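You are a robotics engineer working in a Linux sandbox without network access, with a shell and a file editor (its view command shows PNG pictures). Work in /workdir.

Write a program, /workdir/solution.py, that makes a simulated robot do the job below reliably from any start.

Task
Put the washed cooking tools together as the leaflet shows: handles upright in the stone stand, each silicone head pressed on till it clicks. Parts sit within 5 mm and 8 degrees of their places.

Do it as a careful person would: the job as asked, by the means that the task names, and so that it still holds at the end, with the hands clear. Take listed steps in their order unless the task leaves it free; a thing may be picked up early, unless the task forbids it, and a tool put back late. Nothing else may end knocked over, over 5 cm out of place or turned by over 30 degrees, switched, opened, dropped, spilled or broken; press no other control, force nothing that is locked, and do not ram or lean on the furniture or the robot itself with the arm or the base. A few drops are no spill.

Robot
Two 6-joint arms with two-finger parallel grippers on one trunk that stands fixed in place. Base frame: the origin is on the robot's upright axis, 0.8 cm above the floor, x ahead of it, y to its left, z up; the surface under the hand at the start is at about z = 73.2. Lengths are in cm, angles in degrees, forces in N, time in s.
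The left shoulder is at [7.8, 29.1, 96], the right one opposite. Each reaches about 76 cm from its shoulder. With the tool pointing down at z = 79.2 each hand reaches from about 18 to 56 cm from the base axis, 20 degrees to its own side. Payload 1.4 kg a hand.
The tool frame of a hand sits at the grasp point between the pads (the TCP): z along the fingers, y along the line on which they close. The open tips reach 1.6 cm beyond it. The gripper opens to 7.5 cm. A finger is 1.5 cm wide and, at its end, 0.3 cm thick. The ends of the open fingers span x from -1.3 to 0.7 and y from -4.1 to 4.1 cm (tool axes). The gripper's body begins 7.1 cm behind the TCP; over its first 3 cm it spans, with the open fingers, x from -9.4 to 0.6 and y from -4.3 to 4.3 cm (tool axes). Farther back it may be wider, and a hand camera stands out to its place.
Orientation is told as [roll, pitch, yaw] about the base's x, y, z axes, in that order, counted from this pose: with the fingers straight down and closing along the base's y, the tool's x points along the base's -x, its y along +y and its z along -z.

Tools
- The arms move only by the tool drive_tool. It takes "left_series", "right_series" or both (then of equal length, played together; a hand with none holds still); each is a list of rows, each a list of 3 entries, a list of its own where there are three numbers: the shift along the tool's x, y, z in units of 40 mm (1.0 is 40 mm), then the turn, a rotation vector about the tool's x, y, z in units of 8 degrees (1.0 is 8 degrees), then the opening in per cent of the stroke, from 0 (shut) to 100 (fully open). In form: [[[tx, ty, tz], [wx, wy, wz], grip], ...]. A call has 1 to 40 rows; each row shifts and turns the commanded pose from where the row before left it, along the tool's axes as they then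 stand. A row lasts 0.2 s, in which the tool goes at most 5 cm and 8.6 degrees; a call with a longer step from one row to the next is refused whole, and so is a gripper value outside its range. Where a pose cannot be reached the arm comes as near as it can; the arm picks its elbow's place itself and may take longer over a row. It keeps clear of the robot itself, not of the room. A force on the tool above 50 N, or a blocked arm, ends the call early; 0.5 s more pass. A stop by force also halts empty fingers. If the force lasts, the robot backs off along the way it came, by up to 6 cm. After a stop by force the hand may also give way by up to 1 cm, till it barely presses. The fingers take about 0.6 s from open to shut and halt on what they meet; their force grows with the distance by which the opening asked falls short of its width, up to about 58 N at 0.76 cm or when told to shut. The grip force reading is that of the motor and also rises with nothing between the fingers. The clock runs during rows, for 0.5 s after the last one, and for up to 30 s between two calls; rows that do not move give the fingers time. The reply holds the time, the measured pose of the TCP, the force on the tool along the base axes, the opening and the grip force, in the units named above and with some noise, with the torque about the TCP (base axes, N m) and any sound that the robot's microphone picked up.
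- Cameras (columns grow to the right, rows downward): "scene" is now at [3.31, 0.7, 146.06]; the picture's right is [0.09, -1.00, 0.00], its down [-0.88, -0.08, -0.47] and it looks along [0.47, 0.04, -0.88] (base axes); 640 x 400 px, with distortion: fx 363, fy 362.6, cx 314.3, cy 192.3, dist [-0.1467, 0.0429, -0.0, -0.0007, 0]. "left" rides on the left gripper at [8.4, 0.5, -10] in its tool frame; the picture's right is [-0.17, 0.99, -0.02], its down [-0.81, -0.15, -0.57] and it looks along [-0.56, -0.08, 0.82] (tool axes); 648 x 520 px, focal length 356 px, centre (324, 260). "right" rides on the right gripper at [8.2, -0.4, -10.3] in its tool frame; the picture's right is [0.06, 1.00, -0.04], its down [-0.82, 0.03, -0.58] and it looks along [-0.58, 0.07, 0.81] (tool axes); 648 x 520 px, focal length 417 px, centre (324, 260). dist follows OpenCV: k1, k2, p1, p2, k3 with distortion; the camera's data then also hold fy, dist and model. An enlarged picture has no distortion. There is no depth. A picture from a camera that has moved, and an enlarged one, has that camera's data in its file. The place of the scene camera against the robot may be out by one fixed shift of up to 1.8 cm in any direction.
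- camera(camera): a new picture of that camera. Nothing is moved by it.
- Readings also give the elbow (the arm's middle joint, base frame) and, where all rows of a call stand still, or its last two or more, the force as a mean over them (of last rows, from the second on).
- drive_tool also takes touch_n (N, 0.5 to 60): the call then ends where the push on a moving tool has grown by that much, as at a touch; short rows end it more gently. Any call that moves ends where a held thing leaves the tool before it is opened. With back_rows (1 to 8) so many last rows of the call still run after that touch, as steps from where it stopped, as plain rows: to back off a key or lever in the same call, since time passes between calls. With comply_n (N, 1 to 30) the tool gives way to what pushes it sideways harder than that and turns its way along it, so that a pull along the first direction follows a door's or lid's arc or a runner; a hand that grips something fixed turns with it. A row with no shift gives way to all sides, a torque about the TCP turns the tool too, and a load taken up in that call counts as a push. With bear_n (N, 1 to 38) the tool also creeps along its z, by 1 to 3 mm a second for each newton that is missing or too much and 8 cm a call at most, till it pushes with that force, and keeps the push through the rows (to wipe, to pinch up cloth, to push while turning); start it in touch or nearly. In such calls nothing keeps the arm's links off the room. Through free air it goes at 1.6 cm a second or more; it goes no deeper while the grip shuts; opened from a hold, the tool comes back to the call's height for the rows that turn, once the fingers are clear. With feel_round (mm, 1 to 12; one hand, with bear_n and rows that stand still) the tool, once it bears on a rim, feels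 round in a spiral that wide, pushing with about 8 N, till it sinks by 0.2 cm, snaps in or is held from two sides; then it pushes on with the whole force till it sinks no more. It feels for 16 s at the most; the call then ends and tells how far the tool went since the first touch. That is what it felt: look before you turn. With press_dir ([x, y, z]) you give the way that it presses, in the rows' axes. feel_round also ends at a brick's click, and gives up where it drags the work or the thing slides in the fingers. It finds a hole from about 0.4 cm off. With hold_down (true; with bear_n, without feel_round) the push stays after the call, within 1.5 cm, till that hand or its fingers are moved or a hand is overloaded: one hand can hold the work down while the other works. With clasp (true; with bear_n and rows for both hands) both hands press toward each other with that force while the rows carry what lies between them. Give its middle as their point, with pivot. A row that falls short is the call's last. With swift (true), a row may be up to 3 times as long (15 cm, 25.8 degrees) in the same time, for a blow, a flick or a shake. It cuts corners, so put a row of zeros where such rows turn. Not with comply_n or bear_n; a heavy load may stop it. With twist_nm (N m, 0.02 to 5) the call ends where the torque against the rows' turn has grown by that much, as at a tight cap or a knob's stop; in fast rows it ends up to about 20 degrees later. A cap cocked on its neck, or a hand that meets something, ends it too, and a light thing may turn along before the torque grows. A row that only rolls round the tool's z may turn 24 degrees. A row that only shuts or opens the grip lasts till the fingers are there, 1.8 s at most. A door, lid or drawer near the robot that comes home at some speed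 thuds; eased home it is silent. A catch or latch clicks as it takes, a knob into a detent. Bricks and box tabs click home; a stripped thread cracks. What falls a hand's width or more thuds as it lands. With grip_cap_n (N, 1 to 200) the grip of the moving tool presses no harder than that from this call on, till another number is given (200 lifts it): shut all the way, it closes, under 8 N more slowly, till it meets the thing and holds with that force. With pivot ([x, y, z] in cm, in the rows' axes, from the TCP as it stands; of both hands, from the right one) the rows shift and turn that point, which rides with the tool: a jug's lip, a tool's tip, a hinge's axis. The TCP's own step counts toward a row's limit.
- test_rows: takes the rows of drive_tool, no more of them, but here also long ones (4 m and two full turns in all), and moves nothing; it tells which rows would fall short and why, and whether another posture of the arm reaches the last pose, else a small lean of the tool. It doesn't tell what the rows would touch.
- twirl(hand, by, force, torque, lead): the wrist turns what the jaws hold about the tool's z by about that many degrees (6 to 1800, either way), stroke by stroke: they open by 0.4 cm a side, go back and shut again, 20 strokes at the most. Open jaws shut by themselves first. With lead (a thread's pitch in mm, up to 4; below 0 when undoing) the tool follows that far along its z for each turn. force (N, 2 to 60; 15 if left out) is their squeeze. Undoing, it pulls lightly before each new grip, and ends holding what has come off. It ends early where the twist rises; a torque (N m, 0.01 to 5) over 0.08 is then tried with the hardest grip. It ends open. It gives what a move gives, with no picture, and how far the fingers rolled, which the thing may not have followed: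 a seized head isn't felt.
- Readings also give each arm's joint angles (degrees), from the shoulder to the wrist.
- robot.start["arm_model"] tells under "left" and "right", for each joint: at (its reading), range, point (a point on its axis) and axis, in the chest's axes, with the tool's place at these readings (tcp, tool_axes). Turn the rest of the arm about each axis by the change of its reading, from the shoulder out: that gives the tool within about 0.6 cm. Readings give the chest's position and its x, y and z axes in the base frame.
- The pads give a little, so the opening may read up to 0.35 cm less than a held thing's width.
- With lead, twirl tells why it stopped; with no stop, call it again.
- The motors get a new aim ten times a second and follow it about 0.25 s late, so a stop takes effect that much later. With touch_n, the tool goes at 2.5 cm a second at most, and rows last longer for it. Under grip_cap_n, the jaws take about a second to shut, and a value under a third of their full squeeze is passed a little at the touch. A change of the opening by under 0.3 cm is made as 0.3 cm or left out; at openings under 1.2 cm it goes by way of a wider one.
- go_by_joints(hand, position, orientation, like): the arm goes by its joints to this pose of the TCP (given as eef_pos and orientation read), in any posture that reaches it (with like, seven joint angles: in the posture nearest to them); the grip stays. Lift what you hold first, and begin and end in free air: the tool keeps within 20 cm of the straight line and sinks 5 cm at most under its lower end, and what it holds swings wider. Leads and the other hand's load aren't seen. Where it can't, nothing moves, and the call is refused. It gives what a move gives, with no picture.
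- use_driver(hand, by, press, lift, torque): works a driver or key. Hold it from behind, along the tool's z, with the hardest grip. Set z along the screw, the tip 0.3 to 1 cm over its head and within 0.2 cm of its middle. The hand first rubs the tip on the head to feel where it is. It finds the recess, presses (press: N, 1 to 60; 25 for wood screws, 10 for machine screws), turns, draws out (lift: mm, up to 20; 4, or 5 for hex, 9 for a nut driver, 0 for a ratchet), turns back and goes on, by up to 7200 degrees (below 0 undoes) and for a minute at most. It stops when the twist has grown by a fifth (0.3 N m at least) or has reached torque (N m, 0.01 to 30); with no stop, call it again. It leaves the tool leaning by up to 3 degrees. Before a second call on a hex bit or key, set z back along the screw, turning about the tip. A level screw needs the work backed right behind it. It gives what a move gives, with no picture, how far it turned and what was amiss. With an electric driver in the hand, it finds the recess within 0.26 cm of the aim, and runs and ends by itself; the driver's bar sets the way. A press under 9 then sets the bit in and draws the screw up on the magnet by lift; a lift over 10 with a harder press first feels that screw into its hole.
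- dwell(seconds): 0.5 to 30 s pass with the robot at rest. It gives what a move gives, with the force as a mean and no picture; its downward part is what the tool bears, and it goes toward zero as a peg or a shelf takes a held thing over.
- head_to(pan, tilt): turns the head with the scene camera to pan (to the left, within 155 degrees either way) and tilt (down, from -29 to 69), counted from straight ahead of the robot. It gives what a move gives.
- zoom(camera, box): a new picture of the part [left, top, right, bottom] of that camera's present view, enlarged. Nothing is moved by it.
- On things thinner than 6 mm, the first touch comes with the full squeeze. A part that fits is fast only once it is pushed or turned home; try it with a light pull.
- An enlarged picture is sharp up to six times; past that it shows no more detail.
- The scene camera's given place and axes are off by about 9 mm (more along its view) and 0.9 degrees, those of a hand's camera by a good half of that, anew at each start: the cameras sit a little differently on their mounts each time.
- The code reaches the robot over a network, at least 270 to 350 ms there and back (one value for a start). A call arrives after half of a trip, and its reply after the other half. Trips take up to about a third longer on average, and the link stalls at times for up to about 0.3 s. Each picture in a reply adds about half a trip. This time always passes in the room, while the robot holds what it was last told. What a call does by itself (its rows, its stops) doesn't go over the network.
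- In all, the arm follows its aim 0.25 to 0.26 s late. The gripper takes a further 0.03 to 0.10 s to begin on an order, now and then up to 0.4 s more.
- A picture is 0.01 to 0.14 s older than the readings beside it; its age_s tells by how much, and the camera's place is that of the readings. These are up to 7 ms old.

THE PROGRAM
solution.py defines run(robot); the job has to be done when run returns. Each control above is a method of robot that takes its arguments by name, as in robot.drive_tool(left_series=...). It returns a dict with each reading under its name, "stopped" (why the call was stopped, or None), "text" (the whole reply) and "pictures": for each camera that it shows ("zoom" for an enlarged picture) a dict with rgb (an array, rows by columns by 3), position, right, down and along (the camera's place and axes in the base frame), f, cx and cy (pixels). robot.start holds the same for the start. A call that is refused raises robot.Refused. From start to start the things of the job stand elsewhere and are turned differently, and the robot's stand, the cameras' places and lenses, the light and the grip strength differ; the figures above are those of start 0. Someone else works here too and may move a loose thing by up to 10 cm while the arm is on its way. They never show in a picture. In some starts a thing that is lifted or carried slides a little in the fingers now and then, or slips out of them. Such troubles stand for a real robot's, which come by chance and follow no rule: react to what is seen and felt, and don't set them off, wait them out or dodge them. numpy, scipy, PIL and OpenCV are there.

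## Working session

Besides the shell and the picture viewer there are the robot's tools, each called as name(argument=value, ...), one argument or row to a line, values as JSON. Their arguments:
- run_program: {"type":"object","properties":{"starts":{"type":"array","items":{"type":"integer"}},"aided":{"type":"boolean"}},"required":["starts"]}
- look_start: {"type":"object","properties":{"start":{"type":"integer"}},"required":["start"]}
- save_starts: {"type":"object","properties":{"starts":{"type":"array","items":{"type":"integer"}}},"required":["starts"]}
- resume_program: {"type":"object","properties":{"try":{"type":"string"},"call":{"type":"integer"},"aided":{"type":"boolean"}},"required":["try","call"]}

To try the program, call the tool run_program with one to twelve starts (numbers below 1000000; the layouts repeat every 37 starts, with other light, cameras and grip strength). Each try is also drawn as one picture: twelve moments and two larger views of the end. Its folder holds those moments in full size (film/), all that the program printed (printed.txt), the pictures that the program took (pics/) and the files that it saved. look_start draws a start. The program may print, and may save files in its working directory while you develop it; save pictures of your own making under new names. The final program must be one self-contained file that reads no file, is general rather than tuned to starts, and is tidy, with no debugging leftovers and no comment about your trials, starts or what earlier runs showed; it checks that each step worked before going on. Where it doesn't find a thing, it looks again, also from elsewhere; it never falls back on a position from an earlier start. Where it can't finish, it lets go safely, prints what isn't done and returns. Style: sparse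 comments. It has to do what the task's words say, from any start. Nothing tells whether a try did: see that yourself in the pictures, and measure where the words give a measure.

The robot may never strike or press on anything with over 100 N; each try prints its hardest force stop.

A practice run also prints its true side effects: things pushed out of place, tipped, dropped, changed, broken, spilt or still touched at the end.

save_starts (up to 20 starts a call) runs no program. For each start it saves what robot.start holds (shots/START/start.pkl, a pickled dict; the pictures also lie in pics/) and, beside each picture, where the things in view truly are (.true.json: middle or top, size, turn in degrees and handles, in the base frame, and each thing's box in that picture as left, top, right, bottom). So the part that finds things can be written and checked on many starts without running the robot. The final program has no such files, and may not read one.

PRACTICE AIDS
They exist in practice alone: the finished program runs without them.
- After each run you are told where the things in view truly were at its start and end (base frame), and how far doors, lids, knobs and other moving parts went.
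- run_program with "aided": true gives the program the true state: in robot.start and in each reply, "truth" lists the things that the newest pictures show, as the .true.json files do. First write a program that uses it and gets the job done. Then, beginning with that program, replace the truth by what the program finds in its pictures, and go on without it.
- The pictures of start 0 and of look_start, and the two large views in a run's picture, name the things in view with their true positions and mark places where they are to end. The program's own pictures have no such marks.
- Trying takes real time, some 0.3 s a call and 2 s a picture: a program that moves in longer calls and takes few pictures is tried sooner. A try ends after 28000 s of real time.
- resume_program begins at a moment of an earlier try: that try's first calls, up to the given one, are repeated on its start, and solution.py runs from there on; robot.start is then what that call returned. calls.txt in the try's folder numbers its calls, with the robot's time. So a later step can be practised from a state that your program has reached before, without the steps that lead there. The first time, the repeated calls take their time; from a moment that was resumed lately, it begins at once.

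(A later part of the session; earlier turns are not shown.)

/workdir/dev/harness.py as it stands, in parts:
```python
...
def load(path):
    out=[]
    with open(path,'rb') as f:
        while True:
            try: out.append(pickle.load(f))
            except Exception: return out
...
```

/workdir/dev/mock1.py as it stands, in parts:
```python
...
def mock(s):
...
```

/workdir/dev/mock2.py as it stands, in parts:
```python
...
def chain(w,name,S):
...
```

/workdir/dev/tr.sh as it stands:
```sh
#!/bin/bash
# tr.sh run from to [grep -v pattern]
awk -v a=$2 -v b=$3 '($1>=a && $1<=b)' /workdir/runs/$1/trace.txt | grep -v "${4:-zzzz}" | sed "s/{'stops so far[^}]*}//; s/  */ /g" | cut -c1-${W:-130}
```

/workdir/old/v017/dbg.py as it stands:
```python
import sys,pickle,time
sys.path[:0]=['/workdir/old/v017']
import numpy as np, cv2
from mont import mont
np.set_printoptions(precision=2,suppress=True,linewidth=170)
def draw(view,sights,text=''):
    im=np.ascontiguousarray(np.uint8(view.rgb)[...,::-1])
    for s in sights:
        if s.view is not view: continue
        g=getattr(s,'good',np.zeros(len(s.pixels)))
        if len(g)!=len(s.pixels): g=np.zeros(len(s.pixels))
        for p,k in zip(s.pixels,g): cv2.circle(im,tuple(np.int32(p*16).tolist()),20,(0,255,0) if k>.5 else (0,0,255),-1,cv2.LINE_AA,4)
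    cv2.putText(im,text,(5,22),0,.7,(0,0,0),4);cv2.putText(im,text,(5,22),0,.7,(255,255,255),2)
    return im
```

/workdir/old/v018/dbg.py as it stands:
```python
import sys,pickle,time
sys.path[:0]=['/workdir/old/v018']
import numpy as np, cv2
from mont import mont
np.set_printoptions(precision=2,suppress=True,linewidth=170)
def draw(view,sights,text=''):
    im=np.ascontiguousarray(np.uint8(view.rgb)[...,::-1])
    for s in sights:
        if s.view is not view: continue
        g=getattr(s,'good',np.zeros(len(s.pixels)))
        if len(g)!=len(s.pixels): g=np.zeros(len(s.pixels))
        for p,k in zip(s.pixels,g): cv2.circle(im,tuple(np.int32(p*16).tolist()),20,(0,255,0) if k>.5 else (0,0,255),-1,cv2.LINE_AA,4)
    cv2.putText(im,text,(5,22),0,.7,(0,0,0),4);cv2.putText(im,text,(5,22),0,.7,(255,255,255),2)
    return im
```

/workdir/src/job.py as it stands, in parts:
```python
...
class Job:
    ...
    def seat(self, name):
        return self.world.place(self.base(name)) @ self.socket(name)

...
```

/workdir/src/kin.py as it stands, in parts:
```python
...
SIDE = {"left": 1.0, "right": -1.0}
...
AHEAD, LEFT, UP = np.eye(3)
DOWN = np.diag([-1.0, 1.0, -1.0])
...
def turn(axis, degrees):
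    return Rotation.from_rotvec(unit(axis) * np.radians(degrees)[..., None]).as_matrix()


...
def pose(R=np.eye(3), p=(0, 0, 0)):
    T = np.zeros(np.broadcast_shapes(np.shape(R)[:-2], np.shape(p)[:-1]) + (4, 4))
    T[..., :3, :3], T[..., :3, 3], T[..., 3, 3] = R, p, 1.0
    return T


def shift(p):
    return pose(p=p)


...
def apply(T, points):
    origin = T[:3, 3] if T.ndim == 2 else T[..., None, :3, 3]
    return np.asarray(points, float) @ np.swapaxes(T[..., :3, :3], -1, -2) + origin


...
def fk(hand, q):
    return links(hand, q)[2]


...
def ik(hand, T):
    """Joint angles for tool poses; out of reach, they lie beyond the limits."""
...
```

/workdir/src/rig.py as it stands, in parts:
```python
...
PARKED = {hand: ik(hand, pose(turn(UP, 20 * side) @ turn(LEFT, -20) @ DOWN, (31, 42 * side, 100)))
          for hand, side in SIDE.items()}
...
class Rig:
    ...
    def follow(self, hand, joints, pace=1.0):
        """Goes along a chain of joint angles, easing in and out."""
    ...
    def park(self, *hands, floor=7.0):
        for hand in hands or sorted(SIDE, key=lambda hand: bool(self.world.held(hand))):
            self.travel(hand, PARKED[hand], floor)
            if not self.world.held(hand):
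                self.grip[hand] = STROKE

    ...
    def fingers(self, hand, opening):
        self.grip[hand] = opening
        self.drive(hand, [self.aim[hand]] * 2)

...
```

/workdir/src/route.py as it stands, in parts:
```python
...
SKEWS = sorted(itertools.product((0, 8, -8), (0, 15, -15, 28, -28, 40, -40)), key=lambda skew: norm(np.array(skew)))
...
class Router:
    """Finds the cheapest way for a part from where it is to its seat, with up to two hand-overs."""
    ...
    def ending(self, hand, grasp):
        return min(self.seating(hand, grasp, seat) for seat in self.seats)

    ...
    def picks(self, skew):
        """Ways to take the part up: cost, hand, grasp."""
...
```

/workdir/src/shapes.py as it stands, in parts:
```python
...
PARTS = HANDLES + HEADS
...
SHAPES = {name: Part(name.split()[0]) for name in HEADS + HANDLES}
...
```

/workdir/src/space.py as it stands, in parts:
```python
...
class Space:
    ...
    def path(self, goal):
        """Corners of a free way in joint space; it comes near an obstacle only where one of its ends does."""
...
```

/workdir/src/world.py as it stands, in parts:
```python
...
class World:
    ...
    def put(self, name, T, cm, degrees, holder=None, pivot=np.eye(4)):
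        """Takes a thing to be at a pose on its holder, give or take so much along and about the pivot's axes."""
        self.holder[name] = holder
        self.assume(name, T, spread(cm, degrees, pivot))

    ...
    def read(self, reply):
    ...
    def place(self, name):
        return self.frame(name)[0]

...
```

View /workdir/view/m.jpg

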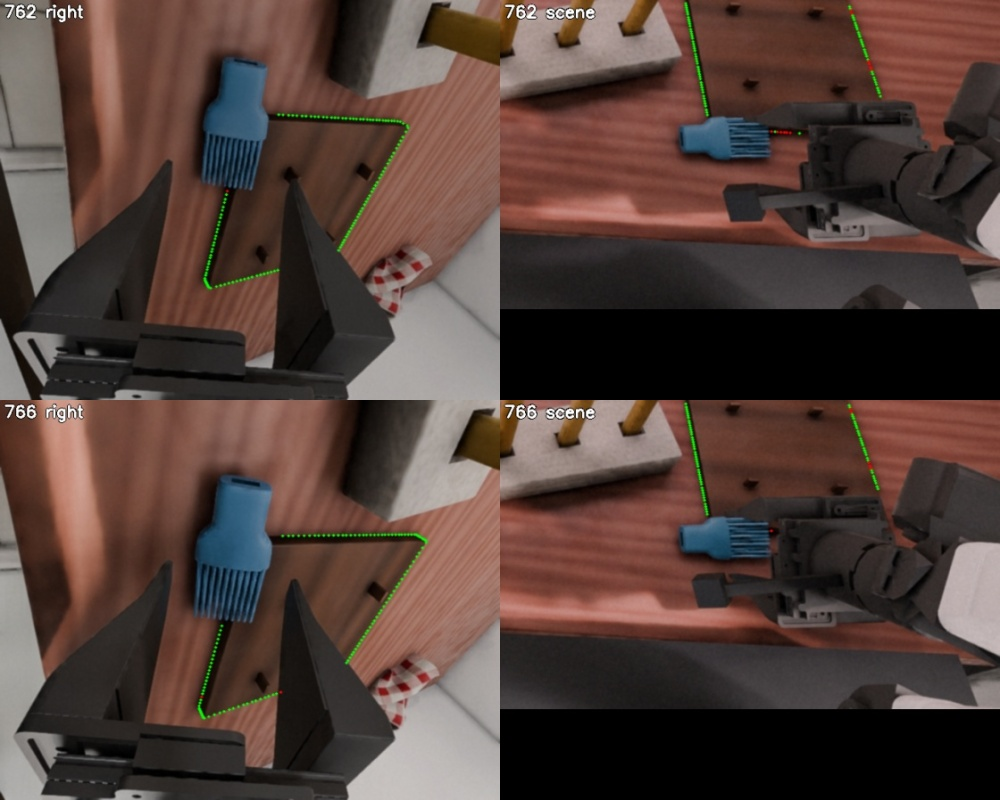

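```bash
cd /workdir && grep -n "did not go in" runs/018_start4/trace.txt; n=$(grep "did not go in" runs/018_start4/trace.txt | awk '{print $1}'); W=140 dev/tr.sh 018_start4 $((n-75)) $n | grep -v "fit\|AT stand\|HOLD" | head -75
```

```text
286: 218   355 TROUBLE handle 2 did not go in
 143 272 . r 22 [45. -3.1 98.9] lag [ 0.12 0.32 -0.01 -0.74 -0.41 0.13] F [-1.0, -0.9, -0.6] g 3.56 GAP 6.2 3.6@21 3.6 
 147 276 . r 7 [44.8 0.7 97.9] lag [ 0.06 0.16 0.5 -1.29 0.2 0.59] F [0.2, -0.7, 1.4] g 3.56 
 151 279 . r 5 [44.7 3. 96.8] lag [ 0.09 0.36 0.04 -0.74 0.29 0.58] F [-1.9, -1.3, 0.6] g 3.56 
 152 280 . r 1 [44.8 3. 96.5] lag [ 0.11 0.15 0.13 -0.92 0.35 0.6 ] F [-3.7, -1.1, -0.1] g 3.56 
 153 282 . r 1 [45. 3.1 96.6] lag [ 0.11 0.17 0.06 -0.59 0.28 0.44] F [5.4, 1.1, -0.3] g 3.56 
 154 283 . r 2 [45. 3. 96.6] lag [ 0.14 0.16 0.03 -0.47 0.23 0.35] F [-3.8, -2.8, 0.1] g 2.36 
 155 285 . r 2 [45. 3. 96.6] lag [ 0.13 0.18 0. -0.49 0.23 0.25] F [-3.8, -1.6, 0.8] g 1.84 
 155 285 GRIP width 2.01 read 1.84 force 58
 156 286 . l 2 [48.3 10.2 89.2] lag [-0.14 -0.05 -0.09 -0.11 -0.23 -0.01] F [-1.6, 0.9, 0.7] g 3.56 
 157 288 . l 5 [46.7 13.1 90. ] lag [-0.09 -0.03 0.01 0.39 -0.17 -0.51] F [3.3, -0.4, -3.7] g 3.56 
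 160 288 PASS_ON handle 2
 160 288 ENTER handle 2
 161 294 . l 18 [ 31.1 42. 100. ] lag [-0.08 -0.28 0.16 0.11 0.18 0.49] F [-0.3, -0.2, -2.1] g 3.56 GAP 3.0 3.0@0 5.9 
 162 294 AT board [ 45.8 -21.58 75.17] 53.4
 163 298 . r 12 [51.1 6.1 95.7] lag [ 0.08 0.43 -0.33 0.03 0.15 0.55] F [-4.5, -2.3, -1.5] g 1.84 GAP 6.6 2.6@11 2.6 
 163 298 WATCH left
 164 302 . l 12 [42.5 16.3 87.9] lag [ 0.15 0.01 0.03 -0.38 -0.15 0.39] F [-1.6, 0.4, 1.9] g 7.52 GAP 6.0 6.0@11 6.0 
 167 302 MISS handle 2 [ 0.07 -0.41 5.72] [-0.3 0.1 1.1] doubt 0.070
 168 306 . r 4 [51.1 6.2 94.1] lag [ 0.18 0.2 -0.1 -0.54 0.25 0.51] F [3.7, 2.5, 1.9] g 1.84 
 169 307 . r 1 [51.2 6.5 94.1] lag [ 0.13 0.31 -0.26 -0.27 0.28 0.57] F [-7.5, -4.8, -1.4] g 1.84 
 169 307 WATCH left
 170 311 . l 19 [49.4 19.4 89.1] lag [-0.1 0.19 -0.15 0.28 -0.25 -0.51] F [-1.9, -1.5, 0.0] g 7.52 GAP 4.6 4.5@2 7.2 
 173 311 MISS handle 2 [0.05 0.05 4.14] [-0.1 -0.1 0.1] doubt 0.038
 174 314 . r 1 [51.1 6.5 93.9] lag [ 0.1 0.15 0.13 -0.73 0.32 0.6 ] F [1.9, 1.1, 1.6] g 1.84 
 175 315 . r 1 [51.2 6.5 93.8] lag [ 0.09 0.3 0.03 -0.67 0.34 0.57] F [-0.6, 0.3, 0.8] g 1.84 
 176 316 . r 1 [51.2 6.5 93.6] lag [ 0.11 0.23 0.21 -0.86 0.26 0.53] F [-0.1, -0.6, 1.3] g 1.84 
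 177 317 . r 1 [51.2 6.5 93.4] lag [ 0.14 0.21 0.29 -0.93 0.28 0.55] F [0.1, -0.7, 1.4] g 1.84 
 178 318 . r 1 [51.2 6.5 93.1] lag [ 0.12 0.13 0.44 -1.11 0.31 0.63] F [0.3, -0.3, 1.7] g 1.84 
 181 318 MISS handle 2 [-0.02 0.06 3.27] [-0.3 -0. -0. ] doubt 0.041
 182 322 . r 4 [51.1 6.4 94.3] lag [ 0.02 0.17 -0.85 0.47 0. -0.02] F [-0.5, -0.4, -2.6] g 1.84 
 185 322 MISS handle 2 [-0.12 -0.18 4.24] [-0.7 0.2 -0.2] doubt 0.040
 186 325 . r 3 [51.1 6.2 93.8] lag [ 0.1 -0.26 0.09 -0.58 -0.19 -0.17] F [5.9, 3.2, 0.5] g 1.84 
 187 326 . r 1 [51.2 6.4 94.2] lag [ 0.03 -0.03 -0.07 -0.37 -0.28 -0.09] F [-2.7, -2.4, -2.3] g 1.84 
 190 326 MISS handle 2 [-0.02 0.05 4.16] [-0.1 -0. -0.3] doubt 0.037
 191 329 . r 1 [51.1 6.4 94. ] lag [-0.04 0.06 -0.17 -0.55 -0.34 -0.17] F [5.2, 2.7, 2.7] g 1.84 
 192 331 . r 1 [51.2 6.4 93.9] lag [-0.06 0.23 -0.08 -0.76 -0.39 -0.25] F [-2.5, -1.6, -0.4] g 1.84 
 193 332 . r 1 [51.4 6.5 93.8] lag [ 0.06 0.09 0.25 -0.75 -0.12 -0.17] F [-0.9, -0.9, 0.6] g 1.84 
 194 333 . r 1 [51.2 6.4 93.4] lag [ 0.08 0.01 0.04 -0.58 -0.03 -0.13] F [4.0, 3.5, 2.1] g 1.84 
 195 334 . r 1 [51.3 6.4 93.3] lag [ 0.07 -0.02 0.32 -0.81 -0.1 -0.21] F [1.9, 1.5, 0.6] g 1.84 
 198 334 MISS handle 2 [-0.13 0.09 3.41] [-0.1 0.2 0.3] doubt 0.039
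 199 338 . r 4 [51.3 6.4 94.7] lag [-0.01 -0.08 -0.04 0.02 -0.03 0.01] F [-2.3, -1.6, -2.2] g 1.84 
 202 338 MISS handle 2 [-0.13 0.07 4.64] [-0.1 0.1 0.1] doubt 0.040
 203 341 . r 3 [51.1 6.1 93.7] lag [ 0.05 -0.16 -0.18 -0.52 0.08 -0. ] F [5.2, 4.2, -0.4] g 1.84 
 204 342 . r 1 [51.3 6.3 94.3] lag [ 0.03 0.18 -0.3 -0.4 0.08 -0.03] F [-1.7, -0.6, -1.6] g 1.84 
 205 343 . r 1 [51.4 6.3 94.4] lag [-0.01 0.23 0.01 -0.62 -0.02 -0.09] F [-1.6, -0.5, 0.1] g 1.84 
 206 344 . r 1 [51.3 6.2 94.1] lag [ 0. 0.07 0.15 -0.83 0.04 -0.04] F [2.5, 1.6, 0.2] g 1.84 
 209 344 MISS handle 2 [-0.06 -0.04 4.03] [-0.2 0.1 -0.2] doubt 0.037
 210 347 . r 1 [51.4 6.3 93.9] lag [-0.04 0.1 0.13 -0.91 -0.08 -0.13] F [-6.3, -4.2, -1.4] g 1.84 
 211 348 . r 1 [51.5 6.4 93.7] lag [-0.08 0.12 0.2 -0.74 -0.1 -0.18] F [-1.1, 0.5, 1.4] g 1.84 
 212 349 . r 1 [51.4 6.2 93.3] lag [-0.01 -0.06 0.19 -0.87 -0.05 -0.21] F [3.4, 2.2, 1.1] g 1.84 
 213 350 . r 1 [51.4 6.3 93.2] lag [-0.05 0.08 0.23 -1. -0.12 -0.26] F [2.8, 2.7, 0.5] g 1.84 
 214 351 . r 1 [51.4 6.3 93.1] lag [-0.06 0.12 0.43 -1.19 -0.05 -0.23] F [1.0, 0.7, 1.0] g 1.84 
 217 351 MISS handle 2 [0.05 0.11 3.25] [-0. 0. -0.4] doubt 0.041
 218 355 . r 4 [51.3 6.2 94.3] lag [-0.04 0.17 -1.01 0.64 -0.04 -0.06] F [0.9, 0.3, -2.5] g 1.84 
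 218 355 TROUBLE handle 2 did not go in
 218 355 WITHDRAW
```

```bash
cd /workdir && W=140 dev/tr.sh 018_start12 585 618 | grep -v "AT stand" | head -60; grep -B4 "does not reach" runs/018_start1[24]/trace.txt | cut -d: -f2- | sed 's/  */ /g' | cut -c1-150
```

```text
 585 928 fit yellow r168:1.00 s97:0.94 S2
 585 928 fit board s89:0.99 S2
 585 928 AT board [ 52.83 -19.05 75.22] 5.8
 586 931 . r 5 [51.8 -9.3 77.1] lag [ 0.13 0.31 0.05 -0.69 0.26 0.07] F [-5.1, -2.8, -0.1] g 4.42 
 587 932 . r 1 [51.8 -9.1 76.9] lag [-0.03 0.68 -0.83 0.23 0.21 0.14] F [1.4, 0.0, 0.9] g 4.42 
 588 934 . r 2 [51.8 -9.1 76.9] lag [-0.02 0.68 -0.86 0.27 0.21 -0.12] F [2.2, 0.2, 0.7] g 3.2 
 589 935 . r 2 [51.9 -9.1 76.9] lag [ 0. 0.73 -1.02 0.51 0.23 -0.14] F [-0.2, 0.6, 1.2] g 2.65 
 589 935 GRIP width 2.84 read 2.65 force 55
 590 938 . r 7 [51.6 -9.2 82.6] lag [ 0.06 0.16 -0.9 0.38 0.01 0.07] F [0.0, 0.0, -3.2] g 2.65 
 592 938 fit yellow r157:1.00 s97:0.93 S0
 592 938 HOLD [ 0.06 0.02 -0.03] [0.8 0.2 0.2]
 592 938 PASS_ON yellow
 593 945 . r 24 [ 41.5 -16.6 93. ] lag [-0.03 0.28 -0.52 0.47 -0.52 -0.25] F [3.6, 0.0, -1.7] g 2.65 GAP 5.5 5.5@0 7.2 
 594 946 . l 2 [ 31.3 42.3 100.1] lag [ 0.01 0.24 -0.18 1.1 -0.51 0.43] F [0.6, 0.1, 1.7] g 5.0 
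 594 946 TAKE left yellow w4.7/60d
 595 951 . l 21 [38.2 -9. 97.5] lag [ 0.37 -0.09 -0.2 -0.88 -0.19 1.45] F [-0.4, 0.2, 2.3] g 5.0 GAP 6.0 3.8@10 4.4 
 598 951 fit yellow r148:1.00 s129:1.00 l162:0.91 S6
 598 951 HOLD [-0.04 0.02 0.06] [1.1 0.4 0.2]
 599 954 . l 3 [38.1 -9. 97.4] lag [ 0.4 -0.61 -0.41 -0.23 0.13 1.97] F [1.5, -1.0, 0.5] g 5.0 
 600 957 . l 7 [ 38.7 -12.8 96.8] lag [ 0.3 0.01 -0.73 -0.36 0.07 2.14] F [-1.7, 4.3, 0.7] g 5.0 
 601 958 . l 3 [ 38.9 -12.5 96.1] lag [ 0.33 -0.43 -0.38 -0.05 0.12 1.06] F [0.6, -0.1, 1.8] g 5.0 
 602 959 . l 2 [ 39.1 -12.1 95.6] lag [ 0.3 -0.3 -0.54 0.19 -0.15 1.12] F [0.1, -1.8, -0.1] g 5.0 
 603 961 . l 2 [ 39.4 -11.7 95.1] lag [ 0.63 -0.36 -0.36 -0.04 0.18 1.02] F [0.4, -0.6, 1.9] g 5.0 
 604 962 . l 3 [ 39.7 -11.2 94.5] lag [ 0.6 -0.27 -0.45 -0.18 0.32 1.25] F [0.0, -0.1, 2.0] g 5.0 
 607 962 fit yellow r149:1.00 s132:1.00 l113:0.97 S8
 607 962 HOLD [-0.06 0.01 0.07] [1.1 0.4 0.2]
 608 966 . l 5 [ 38.9 -12.8 96.6] lag [ 0.23 -0.56 -0.61 0.03 0.04 1.84] F [2.0, -2.1, -1.1] g 5.0 
 609 968 . l 5 [ 39.3 -15.2 96. ] lag [ 0.37 -0.47 -0.9 0.34 0.53 2.04] F [-1.3, 3.8, 1.1] g 5.0 
 610 969 . l 3 [ 39.4 -14.9 95.4] lag [ 0.27 -0.5 -0.33 0.01 0.01 1.31] F [0.2, 0.6, 2.3] g 5.0 
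 611 970 . l 2 [ 39.7 -14.6 95. ] lag [ 0.28 -0.27 -0.25 -0.09 -0.17 1.27] F [-1.6, 0.8, 0.0] g 5.0 
 612 972 . l 2 [ 39.8 -14.2 94.4] lag [ 0.32 -0.25 -0.65 0.1 0.03 1.07] F [1.2, -1.3, 1.2] g 5.0 
 613 973 . l 3 [ 40.1 -13.9 94. ] lag [ 0.39 -0.24 -0.55 0.34 0.07 1.43] F [0.1, -0.8, 3.2] g 5.0 
 614 974 . l 2 [ 40.3 -13.9 94.2] lag [ 0.44 -0.28 -0.41 0.82 -0.3 1.78] F [0.4, -0.3, 1.0] g 3.91 
 615 976 . l 2 [ 40.4 -13.9 94.2] lag [ 0.54 -0.27 -0.09 0.09 -0.23 2.13] F [0.8, -0.9, 1.9] g 0.0 
 616 978 . l 2 [ 40.1 -13.8 93.8] lag [ 0.37 -0.26 -0.5 -0.15 -0.13 1.83] F [0.3, -0.2, 1.7] g 5.03 
 617 980 . l 7 [39.5 -8.4 94.6] lag [ 0.53 -0.74 -0.41 0.52 -0.11 1.34] F [2.5, -3.5, -2.0] g 5.03 
 617 980 TROUBLE the grip on yellow did not take
 617 980 WITHDRAW
 618 981 . r 2 [ 41.3 -16.6 92.8] lag [-0.07 0.26 -0.77 0.05 -0.72 -0.19] F [-0.7, 0.5, -3.1] g 2.65 
 618 981 CATCH_UP
runs/018_start12/trace.txt- 227 392 STAND_UP handle 2
runs/018_start12/trace.txt- 228 394 . l 6 [49.8 13.7 87.7] lag [ 0.06 -0.11 -0.13 0.43 0.52 0.6 ] F [-2.6, 0.7, 2.2] g 1.9 
runs/018_start12/trace.txt- 228 394 LET_GO handle 2
runs/018_start12/trace.txt- 229 396 . l 2 [49.8 13.7 87.7] lag [ 0.05 0.27 -0.13 -1.1 0.28 -0.65] F [1.1, -1.6, -2.5] g 3.5 
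 229 396 TROUBLE the left arm does not reach
--
 1} 
 1} 
 1} 
runs/018_start12/trace.txt- 737 1145 GRIP width 4.43 read 4.32 force 55
 737 1145 TROUBLE the left arm does not reach
--
runs/018_start14/trace.txt- 361 587 . l 1 [ 53.2 -19.2 83. ] lag [ 0.28 -0.45 1.28 -0.46 0.3 0.15] F [2.3, -0.3, 0.2] g 2.57 
runs/018_start14/trace.txt- 362 589 . l 2 [ 53.2 -19.2 83.1] lag [ 0.28 -0.7 2.18 -1.35 0.26 0.13] F [-6.7, 5.7, 0.9] g 1.29 
runs/018_start14/trace.txt- 363 590 . l 2 [ 53.2 -19.3 83.1] lag [ 0.32 -0.21 0.85 0.02 0.5 0.15] F [6.7, -4.9, 2.3] g 0.49 
runs/018_start14/trace.txt- 363 590 GRIP width 0.85 read 0.49 force 56
 363 590 TROUBLE the left arm does not reach
```

```bash
cd /workdir; grep -l go_by_joints dev/*.py; cat dev/exp_base.py | head -40; python - <<'E'
import sys;sys.path[:0]=['/workdir/dev']
from harness import load
import glob,re,collections
c=collections.Counter()
for f in sorted(glob.glob('runs/01[78]_*/log.pkl')):
    for n,(a,k,r) in enumerate(load(f)):
        if a=='drive_tool':
            for l in r['text'].split('\n'):
                if not re.match(r'(left_|right_|chest|head pan|time_s|left joints allow|right joints allow)',l): c[re.sub(r'[-\d.]+','#',l)[:420]]+=1
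for k,v in c.most_common(): print(v,k)
E
```

```text
import pickle, time, cv2, os
np.set_printoptions(precision=2,suppress=True,linewidth=170)
class A:
    def __init__(s,robot,hand):
        s.r=robot;s.h=hand;s.cmd=read_pose(robot.start,hand);s.g=100;s.last=robot.start
    def rows(s,Ts):
        rows=[];c=s.cmd
        for T in Ts:
            D=inv(c)@T;rows.append([(D[:3,3]/4).tolist(),(np.degrees(rotvec(D[:3,:3]))/8).tolist(),s.g]);c=T
        return rows
    def play(s,Ts,**k):
        for i in range(0,len(Ts),40):
            s.last=s.r.drive_tool(**{s.h+'_series':s.rows(Ts[i:i+40])},**k);s.cmd=Ts[i:i+40][-1]
        return s.last
    def joint(s,T,cm=2.5,deg=6):
        q0=ik(s.h,s.cmd)[0];q1,m=ik(s.h,T)
        assert m>0,(q1,m)
        n=1
        while True:
            Ts=[s.cmd]+[fk(s.h,q0+(q1-q0)*(i+1)/n) for i in range(n)]
            Ds=[inv(a)@b for a,b in zip(Ts,Ts[1:])]
            if all(np.linalg.norm(D[:3,3])<cm and np.degrees(np.linalg.norm(rotvec(D[:3,:3])))<deg for D in Ds):break
            n+=1
        return s.play(Ts[1:])
    def shift(s,v,n=1,**k):
        return s.play([pose(s.cmd[:3,:3],s.cmd[:3,3]+np.array(v)*(i+1)/n) for i in range(n)],**k)
    def rep(s,tag=''):
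        T=read_pose(s.last,s.h)
        print(tag,s.last['time_s'],'p',T[:3,3],'dp',T[:3,3]-s.cmd[:3,3],'dq',ik(s.h,T)[0]-ik(s.h,s.cmd)[0],'F',s.last[s.h+'_contact_force'],s.last['stopped'] or '')
def tool(p,r=0,pi=0,y=0):
    return pose(Rotation.from_euler('xyz',[r,pi,y],degrees=True).as_matrix()@DOWN,p)
LOG=[]
def keep(r,tag):
    LOG.append((tag,{k:v for k,v in r.items() if k!='text'}));return r
def dump():
    pickle.dump(LOG,open('log.pkl','wb'))
def campose(p): 
    u,_,v=np.linalg.svd(np.column_stack([p['right'],p['down'],p['along']]))
    return pose(u@v,p['position'])
def proj(p,X):
413 stops so far: #
155 stops so far: #, the hardest at # N
61 heard: snap
18 right hand out of reach, approached as far as the arm can: row # (row #: the arm would meet the robot's body; short by # cm and # degrees)
2 stopped in row # (right hand): the held thing left the tool; the commanded pose is now the measured one
2 stopped in row # (left hand): the held thing left the tool; the commanded pose is now the measured one
1 stopped in row # (left hand): the force on the tool passed its limit at # N (the readings are from after the stop); the commanded pose is now the measured one
1 stopped in row # (right hand): the force on the tool passed its limit at # N (the readings are from after the stop); the commanded pose is now the measured one
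1 heard: thud
1 stopped in row # (right hand): the arm was blocked; the commanded pose is now the measured one
1 stopped in row # (left hand): the arm was blocked; the commanded pose is now the measured one
```

```bash
cd /workdir && grep " \. l " runs/018_start12/trace.txt | grep GAP | awk '$1<620' | sed "s/{'stops so far[^}]*}//; s/  */ /g" | cut -c1-92 | tail -32
cat > solution.py <<'E'
import sys;sys.path[:0]=['/workdir/src']
from rig import *
np.set_printoptions(precision=2,suppress=True,linewidth=170)
def run(robot):
    w=World(robot.start);r=Rig(robot,w);h='left'
    def dither(tag):
        q=r.aim[h];l=[]
        print(tag,'t',r.reply['time_s'],'lag now',q-w.joints[h])
        for s in (1,-1):
            r.follow(h,[q+4*s]);r.follow(h,[q],0.2);l.append(q-w.joints[h])
        print('   mean',np.mean(l,0),'half',(l[1]-l[0])/2)
    def go(q):
        T=fk(h,q)
        r.reply=robot.go_by_joints(hand=h,position=T[:3,3].tolist(),orientation=Rotation.from_matrix(T[:3,:3]@DOWN).as_euler('xyz',degrees=True).tolist(),like=r.reply[h+'_joint angles'])
        w.read(r.reply);r.aim[h]=q;print([l for l in r.reply['text'].split('\n') if not l.startswith(('left_','right_','chest','head'))])
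    r.park(h);dither('rows')
    go(PARKED[h]);dither('same')
    r.follow(h,[PARKED[h]+[1,-1,1,2,-2,2]]);go(PARKED[h]);dither('off')
    r.follow(h,[PARKED[h]-[1,-1,1,2,-2,2]]);go(PARKED[h]);dither('off2')
    q=ik(h,pose(turn(LEFT,-90)@DOWN,(50,25,100)));r.follow(h,[q]);dither('flat rows');r.fingers(h,3);go(q);dither('flat go');print(w.opening)
E
```

```text
 88 186 . l 21 [ 31.2 42.1 100. ] lag [ 0.11 -0.15 0.15 0.27 0.31 0.75] F [2.8, 0.4, 0.7] g 
 91 195 . l 17 [50.5 9.3 87. ] lag [ 0.21 0.26 0.49 -1.29 -0.01 -0.16] F [2.3, -1.4, 0.0] g 
 101 208 . l 13 [59.6 14.9 87.8] lag [-0.08 0.46 -0.26 0.44 -0.72 -0.33] F [-8.4, -1.5, -0.2
 121 238 . l 20 [ 31.1 42. 100. ] lag [-0.17 -0.49 0.57 -0.27 -0.11 0.32] F [1.5, 0.0, 1.7] 
 139 268 . l 21 [48.3 2.3 93.4] lag [ 0.29 -0.63 0.37 -0.49 -0.33 -0.14] F [3.2, -0.6, -0.9]
 160 298 . l 20 [ 31.3 41.9 100.1] lag [-0.37 -0.53 0.62 -0.02 0.19 0.21] F [1.9, 0.9, 0.3] 
 163 305 . l 13 [52.8 18.8 86.8] lag [ 0.15 -0.07 0.33 -0.58 -0.25 0.52] F [-5.7, -0.9, 1.0]
 188 333 . l 13 [31.2 42.1 99.8] lag [-0.08 -0.35 -0.07 0.63 -0.08 -0.27] F [3.6, 1.7, 1.7] 
 192 343 . l 10 [49.3 44.3 84.3] lag [ 0.11 -0.07 0.61 -0.05 -0.17 -0.16] F [-5.2, -1.6, 1.2
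 207 364 . l 24 [49.8 13.6 93.9] lag [-0.09 0.14 0.39 -0.69 0.11 0.52] F [1.2, -0.7, 0.5] g 
 236 410 . l 23 [44.6 7. 94.6] lag [ 0.18 -0.16 -0.12 0.38 -0.39 -0.12] F [0.6, 0.5, -1.9] g
 240 419 . l 20 [ 31. 42. 100.2] lag [-0.03 -0.27 0.61 -0.55 0.07 0.27] F [3.1, 0.8, 2.2] g 
 256 445 . l 30 [36.1 -9. 86.6] lag [ 0.25 0.55 -0.32 -1.06 -0.06 0.8 ] F [-0.1, -1.7, 2.5] 
 276 475 . l 21 [ 31.4 42. 100. ] lag [-0.35 -0.64 0.41 0.41 0.24 0.32] F [1.5, 0.5, -1.4] g
 279 484 . l 14 [42.1 30.5 87.2] lag [ 0.05 0.01 0.7 -1.09 -0.65 -0.19] F [-2.0, -0.8, 1.7] 
 286 495 . l 20 [36.1 28.4 89.7] lag [ 0.35 -0.68 0.72 -0.76 0.66 0.89] F [2.5, 1.3, -1.8] g
 307 523 . l 14 [31.4 42.1 99.9] lag [ 0.19 -0.65 0.26 0.55 0.38 -0.11] F [0.0, 0.3, -2.4] g
 327 561 . l 19 [40.4 10. 92.1] lag [ 0.28 -0.1 0.24 -0.16 0.05 0.24] F [-6.5, 1.4, -0.3] g 
 346 589 . l 23 [46.6 20.5 98. ] lag [ 0.09 -0.04 0.23 -0.17 0.49 0.38] F [-0.4, -1.5, -3.1]
 414 674 . l 22 [ 31.1 42.1 100.1] lag [-0.01 -0.08 0.31 0.09 -0.17 0.26] F [-2.4, -1.4, -2.
 418 688 . l 23 [46.9 -9.9 86.9] lag [ 0.46 0.27 -0.26 -0.09 0.09 0.28] F [-6.5, 4.9, -0.3] 
 432 706 . l 10 [44.1 5.6 91.7] lag [ 0.01 -0.33 0.56 -1.12 -0.01 0.78] F [4.3, -1.6, -0.9] 
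 451 733 . l 17 [ 31.3 42.2 100.1] lag [ 0.15 -0.4 0.58 0.2 0.24 0.79] F [-2.1, -0.9, -0.9] 
 454 742 . l 15 [48.9 28.1 96.7] lag [ 0.3 -0.75 1.73 -1.91 -0.8 1.34] F [-5.0, -4.6, 1.0] g
 459 751 . l 24 [ 47.8 28.4 104.6] lag [ 0.26 -0.64 0.59 -0.18 0.3 -0.17] F [1.1, 0.6, -1.4]
 465 761 . l 20 [ 40.1 23.1 102.2] lag [ 0.25 -0.28 0.26 -0.33 0.36 0.82] F [3.3, 1.1, 1.3] 
 474 773 . l 15 [ 43.7 29.4 108.1] lag [ 0.16 -0.16 0.26 0.2 -0.15 -0.11] F [-1.8, -0.7, -1.
 480 781 . l 14 [52. 24.4 98.8] lag [ 0.21 -0.33 1.46 -0.83 -0.79 0.66] F [-5.8, -2.2, -1.1]
 534 844 . l 12 [ 31.1 42.2 100.2] lag [ 0.29 0.37 -0.06 0.6 -0.08 0.05] F [4.1, 0.7, 1.7] g
 547 873 . l 17 [ 46.2 27.9 101.4] lag [-0.02 0.26 0.01 0.61 -1.17 -0.13] F [-4.2, -1.9, -1.
 574 910 . l 17 [ 31.3 42.3 100.1] lag [ 0.16 0.21 -0.12 1.03 -0.08 0.76] F [1.7, -1.3, 0.7]
 595 951 . l 21 [38.2 -9. 97.5] lag [ 0.37 -0.09 -0.2 -0.88 -0.19 1.45] F [-0.4, 0.2, 2.3] g
```

run_program(
  starts=[12],
  aided=true,
)

```text
start 12: the program ran to its end; ended at 75 s after 33 calls; force stops 0; side effects: none; picture: runs/020_start12/film.png
truly, at the start (base frame, cm): stone utensil stand middle [54.2, 11.7, 75.9], turned -55.0 degrees; beech handle middle [49.6, 52.0, 76.4], turned -89.0 degrees; beech handle middle [48.4, 48.2, 76.4], turned -91.0 degrees; beech handle middle [46.5, 43.1, 76.4], turned -81.0 degrees; beech handle middle [50.8, 37.2, 76.4], turned -88.0 degrees; pink spatula head middle [56.8, -21.3, 80.2], turned 108.0 degrees; green turner head middle [47.3, -14.6, 80.3], turned -84.0 degrees; yellow scraper head middle [50.9, -13.3, 75.6], turned -13.0 degrees; blue brush head middle [45.4, -9.1, 75.4], turned -16.0 degrees; ribbed drying board middle [49.1, 45.8, 74.8], turned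 -83.0 degrees; pegged drying board middle [52.5, -18.9, 75.2], turned -84.0 degrees
truly, at the end (base frame, cm): stone utensil stand middle [54.2, 11.7, 75.9], turned -55.0 degrees; beech handle middle [49.6, 52.0, 76.4], turned -89.0 degrees; beech handle middle [48.4, 48.2, 76.4], turned -91.0 degrees; beech handle middle [46.5, 43.1, 76.4], turned -81.0 degrees; beech handle middle [50.8, 37.2, 76.4], turned -88.0 degrees; pink spatula head middle [56.8, -21.3, 80.2], turned 108.0 degrees; green turner head middle [47.3, -14.6, 80.3], turned -84.0 degrees; yellow scraper head middle [50.9, -13.3, 75.6], turned -13.0 degrees; blue brush head middle [45.4, -9.1, 75.4], turned -16.0 degrees; ribbed drying board middle [49.1, 45.8, 74.8], turned -83.0 degrees; pegged drying board middle [52.5, -18.9, 75.2], turned -84.0 degrees; leaflet middle [86.7, 20.4, 87.0], turned -70.0 degrees
rows t 2.4 lag now [ 0.09 -0.25  0.3  -0.53 -0.19 -0.09]
   mean [-0.05 -0.09  0.07  0.07  0.01  0.  ] half [ 0.04  0.12 -0.09  0.29  0.33  0.27]
['time_s: 13.1']
same t 13.1 lag now [-0.    0.04 -0.03  0.36  0.34  0.27]
   mean [ 0.03 -0.13  0.18  0.06 -0.04 -0.02] half [ 0.03  0.2  -0.2   0.37  0.35  0.15]
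['time_s: 25.0']
off t 25.0 lag now [ 0.2  -0.04  0.04 -0.36  0.6  -0.17]
   mean [ 0.01  0.02  0.06 -0.08 -0.01 -0.04] half [0.16 0.06 0.03 0.28 0.28 0.37]
['time_s: 37.0']
off2 t 37.0 lag now [ 0.11 -0.13  0.05  0.3  -0.17  0.56]
   mean [-0.06 -0.05 -0.14  0.05 -0.1  -0.1 ] half [ 0.11  0.09 -0.    0.43  0.39  0.23]
flat rows t 50.5 lag now [-0.11 -0.18  0.13 -0.18 -0.01  0.29]
   mean [ 0.02 -0.08 -0.37  0.46  0.12  0.07] half [ 0.05 -0.14  0.06  0.46  0.15  0.31]
['time_s: 63.9']
flat go t 63.9 lag now [ 0.1  -0.04 -0.18  0.24  0.4   0.4 ]
   mean [ 0.06  0.16 -0.19 -0.08  0.12 -0.04] half [ 0.14 -0.01  0.08  0.28  0.19  0.25]
{'left': 2.96, 'right': 7.51}
```

```bash
cd /workdir && cat > dev/b2.py <<'E'
import sys;sys.path[:0]=['/workdir/src','/workdir/dev']
from mock2 import *
w=mock(3);print(w.table,w.scale,w.place('stand')[:3,3],w.place('blue')[:3,3],w.place('blue')[:3,2],w.place('board')[:3,3])
H=apply(w.place('stand'),SHAPES['stand'].holes);order=[0,1,2,3][::-1 if H[0,0]>H[3,0] else 1]
for n,i in zip(PARTS[:7],order*2): w.put(n,seat(w,n,i),.1,.1)
n='blue';T0=w.place(n)
for dz in (0,-.2,-.4,-.6):
    w.put(n,shift(UP*dz)@T0,.1,.1)
    r=Router(w,n,seat(w,n,order[3]),1)
    print(dz,[(s,len(r.picks(s))) for s in SKEWS if r.picks(s)],[sum(np.isfinite([r.ending(h,g) for g in r.grasps])) for h in SIDE])
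    print(chain(w,n,seat(w,n,order[3])))
E
OMP_NUM_THREADS=1 python dev/b2.py; grep -h "TAKE.*blue" runs/017_start3/trace.txt
```

```text
74.2 1.0 [44.3  7.9 78.4] [ 57.5 -27.1  75.5] [-0.44  0.9   0.  ] [ 44.7 -21.8  75.4]
0 [((0, 0), 10), ((8, 0), 7), ((-8, 0), 10), ((0, 15), 5), ((0, -15), 10), ((8, 15), 5), ((-8, 15), 5), ((-8, -15), 12), ((0, 28), 6), ((8, 28), 5), ((-8, 28), 4), ((-8, -28), 9), ((8, 40), 1)] [np.int64(28), np.int64(0)]
(np.float64(5.4008707534548215), 'b 5.4 R:w0.9/60u>w6.4/45d')
-0.2 [((0, 0), 8), ((8, 0), 4), ((-8, 0), 9), ((0, 15), 4), ((0, -15), 7), ((8, 15), 2), ((-8, 15), 5), ((-8, -15), 11), ((0, 28), 4), ((8, 28), 3), ((-8, 28), 4), ((-8, -28), 9)] [np.int64(28), np.int64(0)]
(np.float64(5.5847857472550135), 'b 5.6 R:w0.7/75u>w6.4/45d')
-0.4 [((0, 0), 8), ((8, 0), 4), ((-8, 0), 9), ((0, 15), 4), ((0, -15), 5), ((8, 15), 2), ((-8, 15), 5), ((-8, -15), 9), ((0, 28), 4), ((8, 28), 1), ((-8, 28), 2), ((-8, -28), 6)] [np.int64(28), np.int64(0)]
(np.float64(6.136592675866425), 'b 6.1 R:w0.9/60u>w6.4/45d')
-0.6 [((0, 0), 8), ((-8, 0), 5), ((0, 15), 4), ((0, -15), 4), ((-8, 15), 1), ((-8, -15), 3), ((0, 28), 4)] [np.int64(28), np.int64(0)]
(np.float64(6.729043170042273), 'b 6.7 R:w0.9/60u>w6.4/45d')
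 575   925 TAKE right blue w8.1/60d
 597   960 TAKE right blue w3.9/60d
```

```bash
cd /workdir && python - <<'E'
import json,numpy as np
for s in range(0,20,2):
    th={}
    for c in ['scene','left','right']:
        for t in json.load(open(f'shots/{s}/pics/000_{c}.true.json'))['things']: th[(t['name'],tuple(t['centre']))]=t
    th=list(th.values());k=[t for t in th if 'stand' in t['name']][0]['size'][0]/30
    R=[t for t in th if 'ribbed' in t['name']]
    if not R: continue
    R=R[0];a=np.radians(R['yaw']);M=np.array([[np.cos(a),np.sin(a)],[-np.sin(a),np.cos(a)]])
    print(s,np.round(np.array(R['size'])/k,2),[(np.round(M@(np.array(t['centre'])-R['centre'])[:2]/k,1).tolist(),round((t['foot_top_z'][0]-R['foot_top_z'][0])/k,2)) for t in th if 'beech' in t['name']])
E
cat src/view.py | sed -n 1,125p; cat dev/dbg.py | head -40
```

```text
0 [19.48 21.72  2.24] [([-7.5, -1.6], 2.24), ([-1.7, 0.6], 2.24), ([2.6, 0.4], 2.24), ([8.3, -1.8], 2.24)]
2 [20.3  23.37  2.18] [([-7.7, 0.7], 2.18), ([-2.4, -0.3], 2.18), ([2.9, -0.2], 2.18), ([7.8, -0.6], 2.18)]
4 [19.81 20.48  2.12] [([-7.1, 0.9], 2.12), ([-2.1, 0.9], 2.12), ([3.5, 1.6], 2.12), ([8.7, -0.7], 2.12)]
6 [21.37 24.25  2.36] [([-6.3, -0.8], 2.36), ([-2.6, -0.5], 2.36), ([2.4, -0.4], 2.36), ([8.4, -0.5], 2.36)]
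8 [22.32 21.47  2.53] [([-8.7, 1.0], 2.42), ([-2.8, 1.0], 2.42), ([1.1, -0.7], 2.42), ([9.4, -0.2], 2.42)]
10 [20.73 22.43  2.29] [([-8.8, -0.3], 2.19), ([-2.8, 0.4], 2.19), ([3.7, -0.0], 2.19), ([7.6, 0.3], 2.19)]
12 [20.03 20.69  1.97] [([-5.7, 1.2], 1.97), ([-2.3, -0.4], 1.97), ([2.2, -2.7], 1.97), ([8.2, 0.6], 1.97)]
14 [18.55 21.2   2.08] [([-7.4, 0.0], 2.08), ([-2.1, -0.4], 2.08), ([1.5, -0.6], 2.08), ([6.9, -1.4], 2.08)]
16 [18.2  23.41  2.36] [([-7.8, 0.0], 2.36), ([-2.0, -0.4], 2.36), ([2.8, -1.0], 2.36), ([7.8, -0.2], 2.36)]
18 [21.52 21.84  2.23] [([-9.0, -0.6], 2.23), ([-3.6, 0.2], 2.23), ([2.3, 0.1], 2.23), ([9.3, 0.5], 2.23)]
from shapes import *

# ---- Pictures ----

# Hue span (degrees) and least strength of each colour, in log(R/G), log(G/B).
HUES = {"pink": (-50, 26, 0.22), "green": (110, 178, 0.14), "yellow": (54, 96, 0.22),
        "blue": (186, 245, 0.14), "handle": (15, 80, 0.1)}


def camera_pose(picture):
    u, _, v = np.linalg.svd(np.column_stack([picture["right"], picture["down"], picture["along"]]))
    return pose(u @ v, picture["position"])


def chroma(rgb):
    log = np.log(rgb + 6.0)
    return log[..., :2] - log[..., 1:]


def ramp(x, low, high):
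    return np.clip((x - low) / (high - low), 0.0, 1.0)


def sample(image, points):
    return cv2.remap(image, np.asarray(points, np.float32), None, cv2.INTER_LINEAR, borderMode=cv2.BORDER_REPLICATE)


def likeness(rgb, cast, colour):
    """How well each pixel suits that colour, from 0 to 1."""
    c, light = chroma(rgb) - np.float32(cast), rgb.mean(-1)
    strength = np.hypot(c[..., 0], c[..., 1])
    if colour is None:
        return np.ones_like(light)
    if colour == "grey":
        return ramp(strength, 0.45, 0.25) * ramp(light, 15, 45)
    low, high, least = HUES[colour]
    off = abs((np.degrees(np.arctan2(c[..., 1], c[..., 0])) - (low + high) / 2 + 180) % 360 - 180)
    like = ramp(off - (high - low) / 2, 10, 0) * ramp(strength * (1 + 1.5 * ramp(light, 150, 230)), least / 2, least)
    return np.maximum(like, ramp(light, 200, 230)) * ramp(light, 20, 55) if colour == "handle" else like


class View:
    """A picture free of distortion, with its camera's data and the arms' readings."""

    def __init__(self, picture, camera, world):
        self.camera, self.nominal, self.f = camera, camera_pose(picture), picture["f"]
        self.centre = np.array([picture["cx"], picture["cy"]]) - 0.5
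        self.joints, self.opening, self.cast = dict(world.joints), dict(world.opening), world.cast[camera]
        rgb = np.ascontiguousarray(picture["rgb"][..., :3])
        if "dist" in picture:
            K = np.array([[self.f, 0, self.centre[0]], [0, self.f, self.centre[1]], [0, 0, 1]])
            rgb = cv2.undistort(rgb, K, np.array(picture["dist"], float))
        self.rgb = cv2.GaussianBlur(rgb.astype(np.float32), (0, 0), 0.8)
        self.size = np.array(rgb.shape[1::-1])
        self.lab = cv2.cvtColor((self.rgb / 255.0) ** 0.8, cv2.COLOR_RGB2Lab) * np.float32([0.6, 1.0, 1.0])

    def project(self, points):
        return points[..., :2] / np.maximum(points[..., 2:], 0.5) * self.f + self.centre

    def rays(self, pixels):
        return np.insert((np.asarray(pixels) - self.centre) / self.f, 2, 1.0, axis=-1)

    def shows(self, pixels, border=4):
        return ((pixels > border) & (pixels < self.size - 1 - border)).all(-1)

    def edges(self, colour, pixels, normals, reach):
        """Offset along each normal to the likeliest edge, and how clear that edge is."""
        steps = np.arange(-2 * int(reach) - 8, 2 * int(reach) + 9) / 2
        lines = pixels[:, None] + steps[:, None] * normals[:, None]
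        along = (normals[:, ::-1] * [1, -1])[:, None]
        profile, rgb = (sum(sample(image, lines + k * along) for k in (-2, 0, 2)) / 3 for image in (self.lab, self.rgb))
        slope, steps, like = norm(profile[:, 8:-4] - profile[:, 4:-8]), steps[6:-6], likeness(rgb, self.cast, colour)
        score = slope / (slope + 6) * np.exp(-0.5 * (steps / reach) ** 2)
        score *= (0.15 + 0.85 * like[:, :-12]) * (1 - 0.35 * like[:, 12:])
        peak = (slope[:, 1:-1] >= slope[:, :-2]) & (slope[:, 1:-1] >= slope[:, 2:])
        i, j = np.arange(len(pixels)), (score[:, 1:-1] * peak).argmax(1) + 1
        a, b, c = slope[i, j - 1], slope[i, j], slope[i, j + 1]
        offset = steps[j] + 0.25 * np.clip((c - a) / np.maximum(2 * b - a - c, 1e-6), -1, 1)
        return offset, ramp(b, 1.5, 6.0) * peak[i, j - 1] * (0.3 + 0.7 * like[i, j])


class EdgeMaps:
    """Edge strength with a colour on the inside, for 16 outward directions, in a shrunk picture."""

    def __init__(self, view, colour, shrink):
        lab, rgb = (cv2.resize(image, None, fx=1 / shrink, fy=1 / shrink, interpolation=cv2.INTER_AREA)
                    for image in (view.lab, view.rgb))
        gx, gy = cv2.Scharr(lab, -1, 1, 0) / 16, cv2.Scharr(lab, -1, 0, 1) / 16
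        xx, xy, yy = (np.einsum("ijk,ijk->ij", a, b) for a, b in ((gx, gx), (gx, gy), (gy, gy)))
        self.shrink, self.like, self.maps = shrink, likeness(rgb, view.cast, colour), []
        for angle in np.arange(16, dtype=np.float32) * np.float32(np.pi / 8):
            c, s = np.cos(angle), np.sin(angle)
            across = np.maximum(c * c * xx + 2 * c * s * xy + s * s * yy, 0)
            edge = np.maximum(np.sqrt(across) - 1.3 * np.sqrt(np.maximum(xx + yy - across, 0)) - 1, 0)
            inner = cv2.warpAffine(self.like, np.float32([[1, 0, 1.7 * c], [0, 1, 1.7 * s]]), xx.shape[::-1])
            edge = edge / (edge + 5) * (0.1 + 0.9 * inner)
            self.maps.append(0.3 * edge + 0.7 * cv2.dilate(edge, np.ones((3, 3))))

    def slide(self, pixels, normals, reach):
        """Scores of an outline for all shifts within reach, and those shifts."""
        r = int(np.ceil(reach / self.shrink))
        cells = np.round((pixels + 0.5) / self.shrink - 0.5).astype(int)
        ways = np.round(np.arctan2(normals[:, 1], normals[:, 0]) * 8 / np.pi).astype(int) % 16
        total = np.zeros((2 * r + 1, 2 * r + 1), np.float32)
        for (x, y), way in zip(cells.tolist(), ways.tolist()):
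            x0, y0 = max(x - r, 0), max(y - r, 0)
            patch = self.maps[way][y0:max(y + r + 1, 0), x0:max(x + r + 1, 0)]
            total[y0 - y + r:y0 - y + r + patch.shape[0], x0 - x + r:x0 - x + r + patch.shape[1]] += patch
        steps = np.arange(-r, r + 1) * self.shrink
        return total.ravel() / max(len(cells), 1), np.stack(np.meshgrid(steps, steps), -1).reshape(-1, 2)


def thin_out(normals, count):
    """Indices of some outline points; those that face a rare way are favoured."""
    if not len(normals):
        return np.zeros(0, int)
    run = np.cumsum((normals @ normals[::4].T > 0.85).sum(1).clip(1) ** -0.5)
    return np.unique(np.searchsorted(run, (np.arange(count) + 0.5) / count * run[-1]))
import sys,pickle,time
sys.path[:0]=['/workdir/src','/workdir/dev']
import numpy as np, cv2
from mont import mont
np.set_printoptions(precision=2,suppress=True,linewidth=170)
def draw(view,sights,text=''):
    im=np.ascontiguousarray(np.uint8(view.rgb)[...,::-1])
    for s in sights:
        if s.view is not view: continue
        g=getattr(s,'good',np.zeros(len(s.pixels)))
        if len(g)!=len(s.pixels): g=np.zeros(len(s.pixels))
        for p,k in zip(s.pixels,g): cv2.circle(im,tuple(np.int32(p*16).tolist()),20,(0,255,0) if k>.5 else (0,0,255),-1,cv2.LINE_AA,4)
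    cv2.putText(im,text,(5,22),0,.7,(0,0,0),4);cv2.putText(im,text,(5,22),0,.7,(255,255,255),2)
    return im
```

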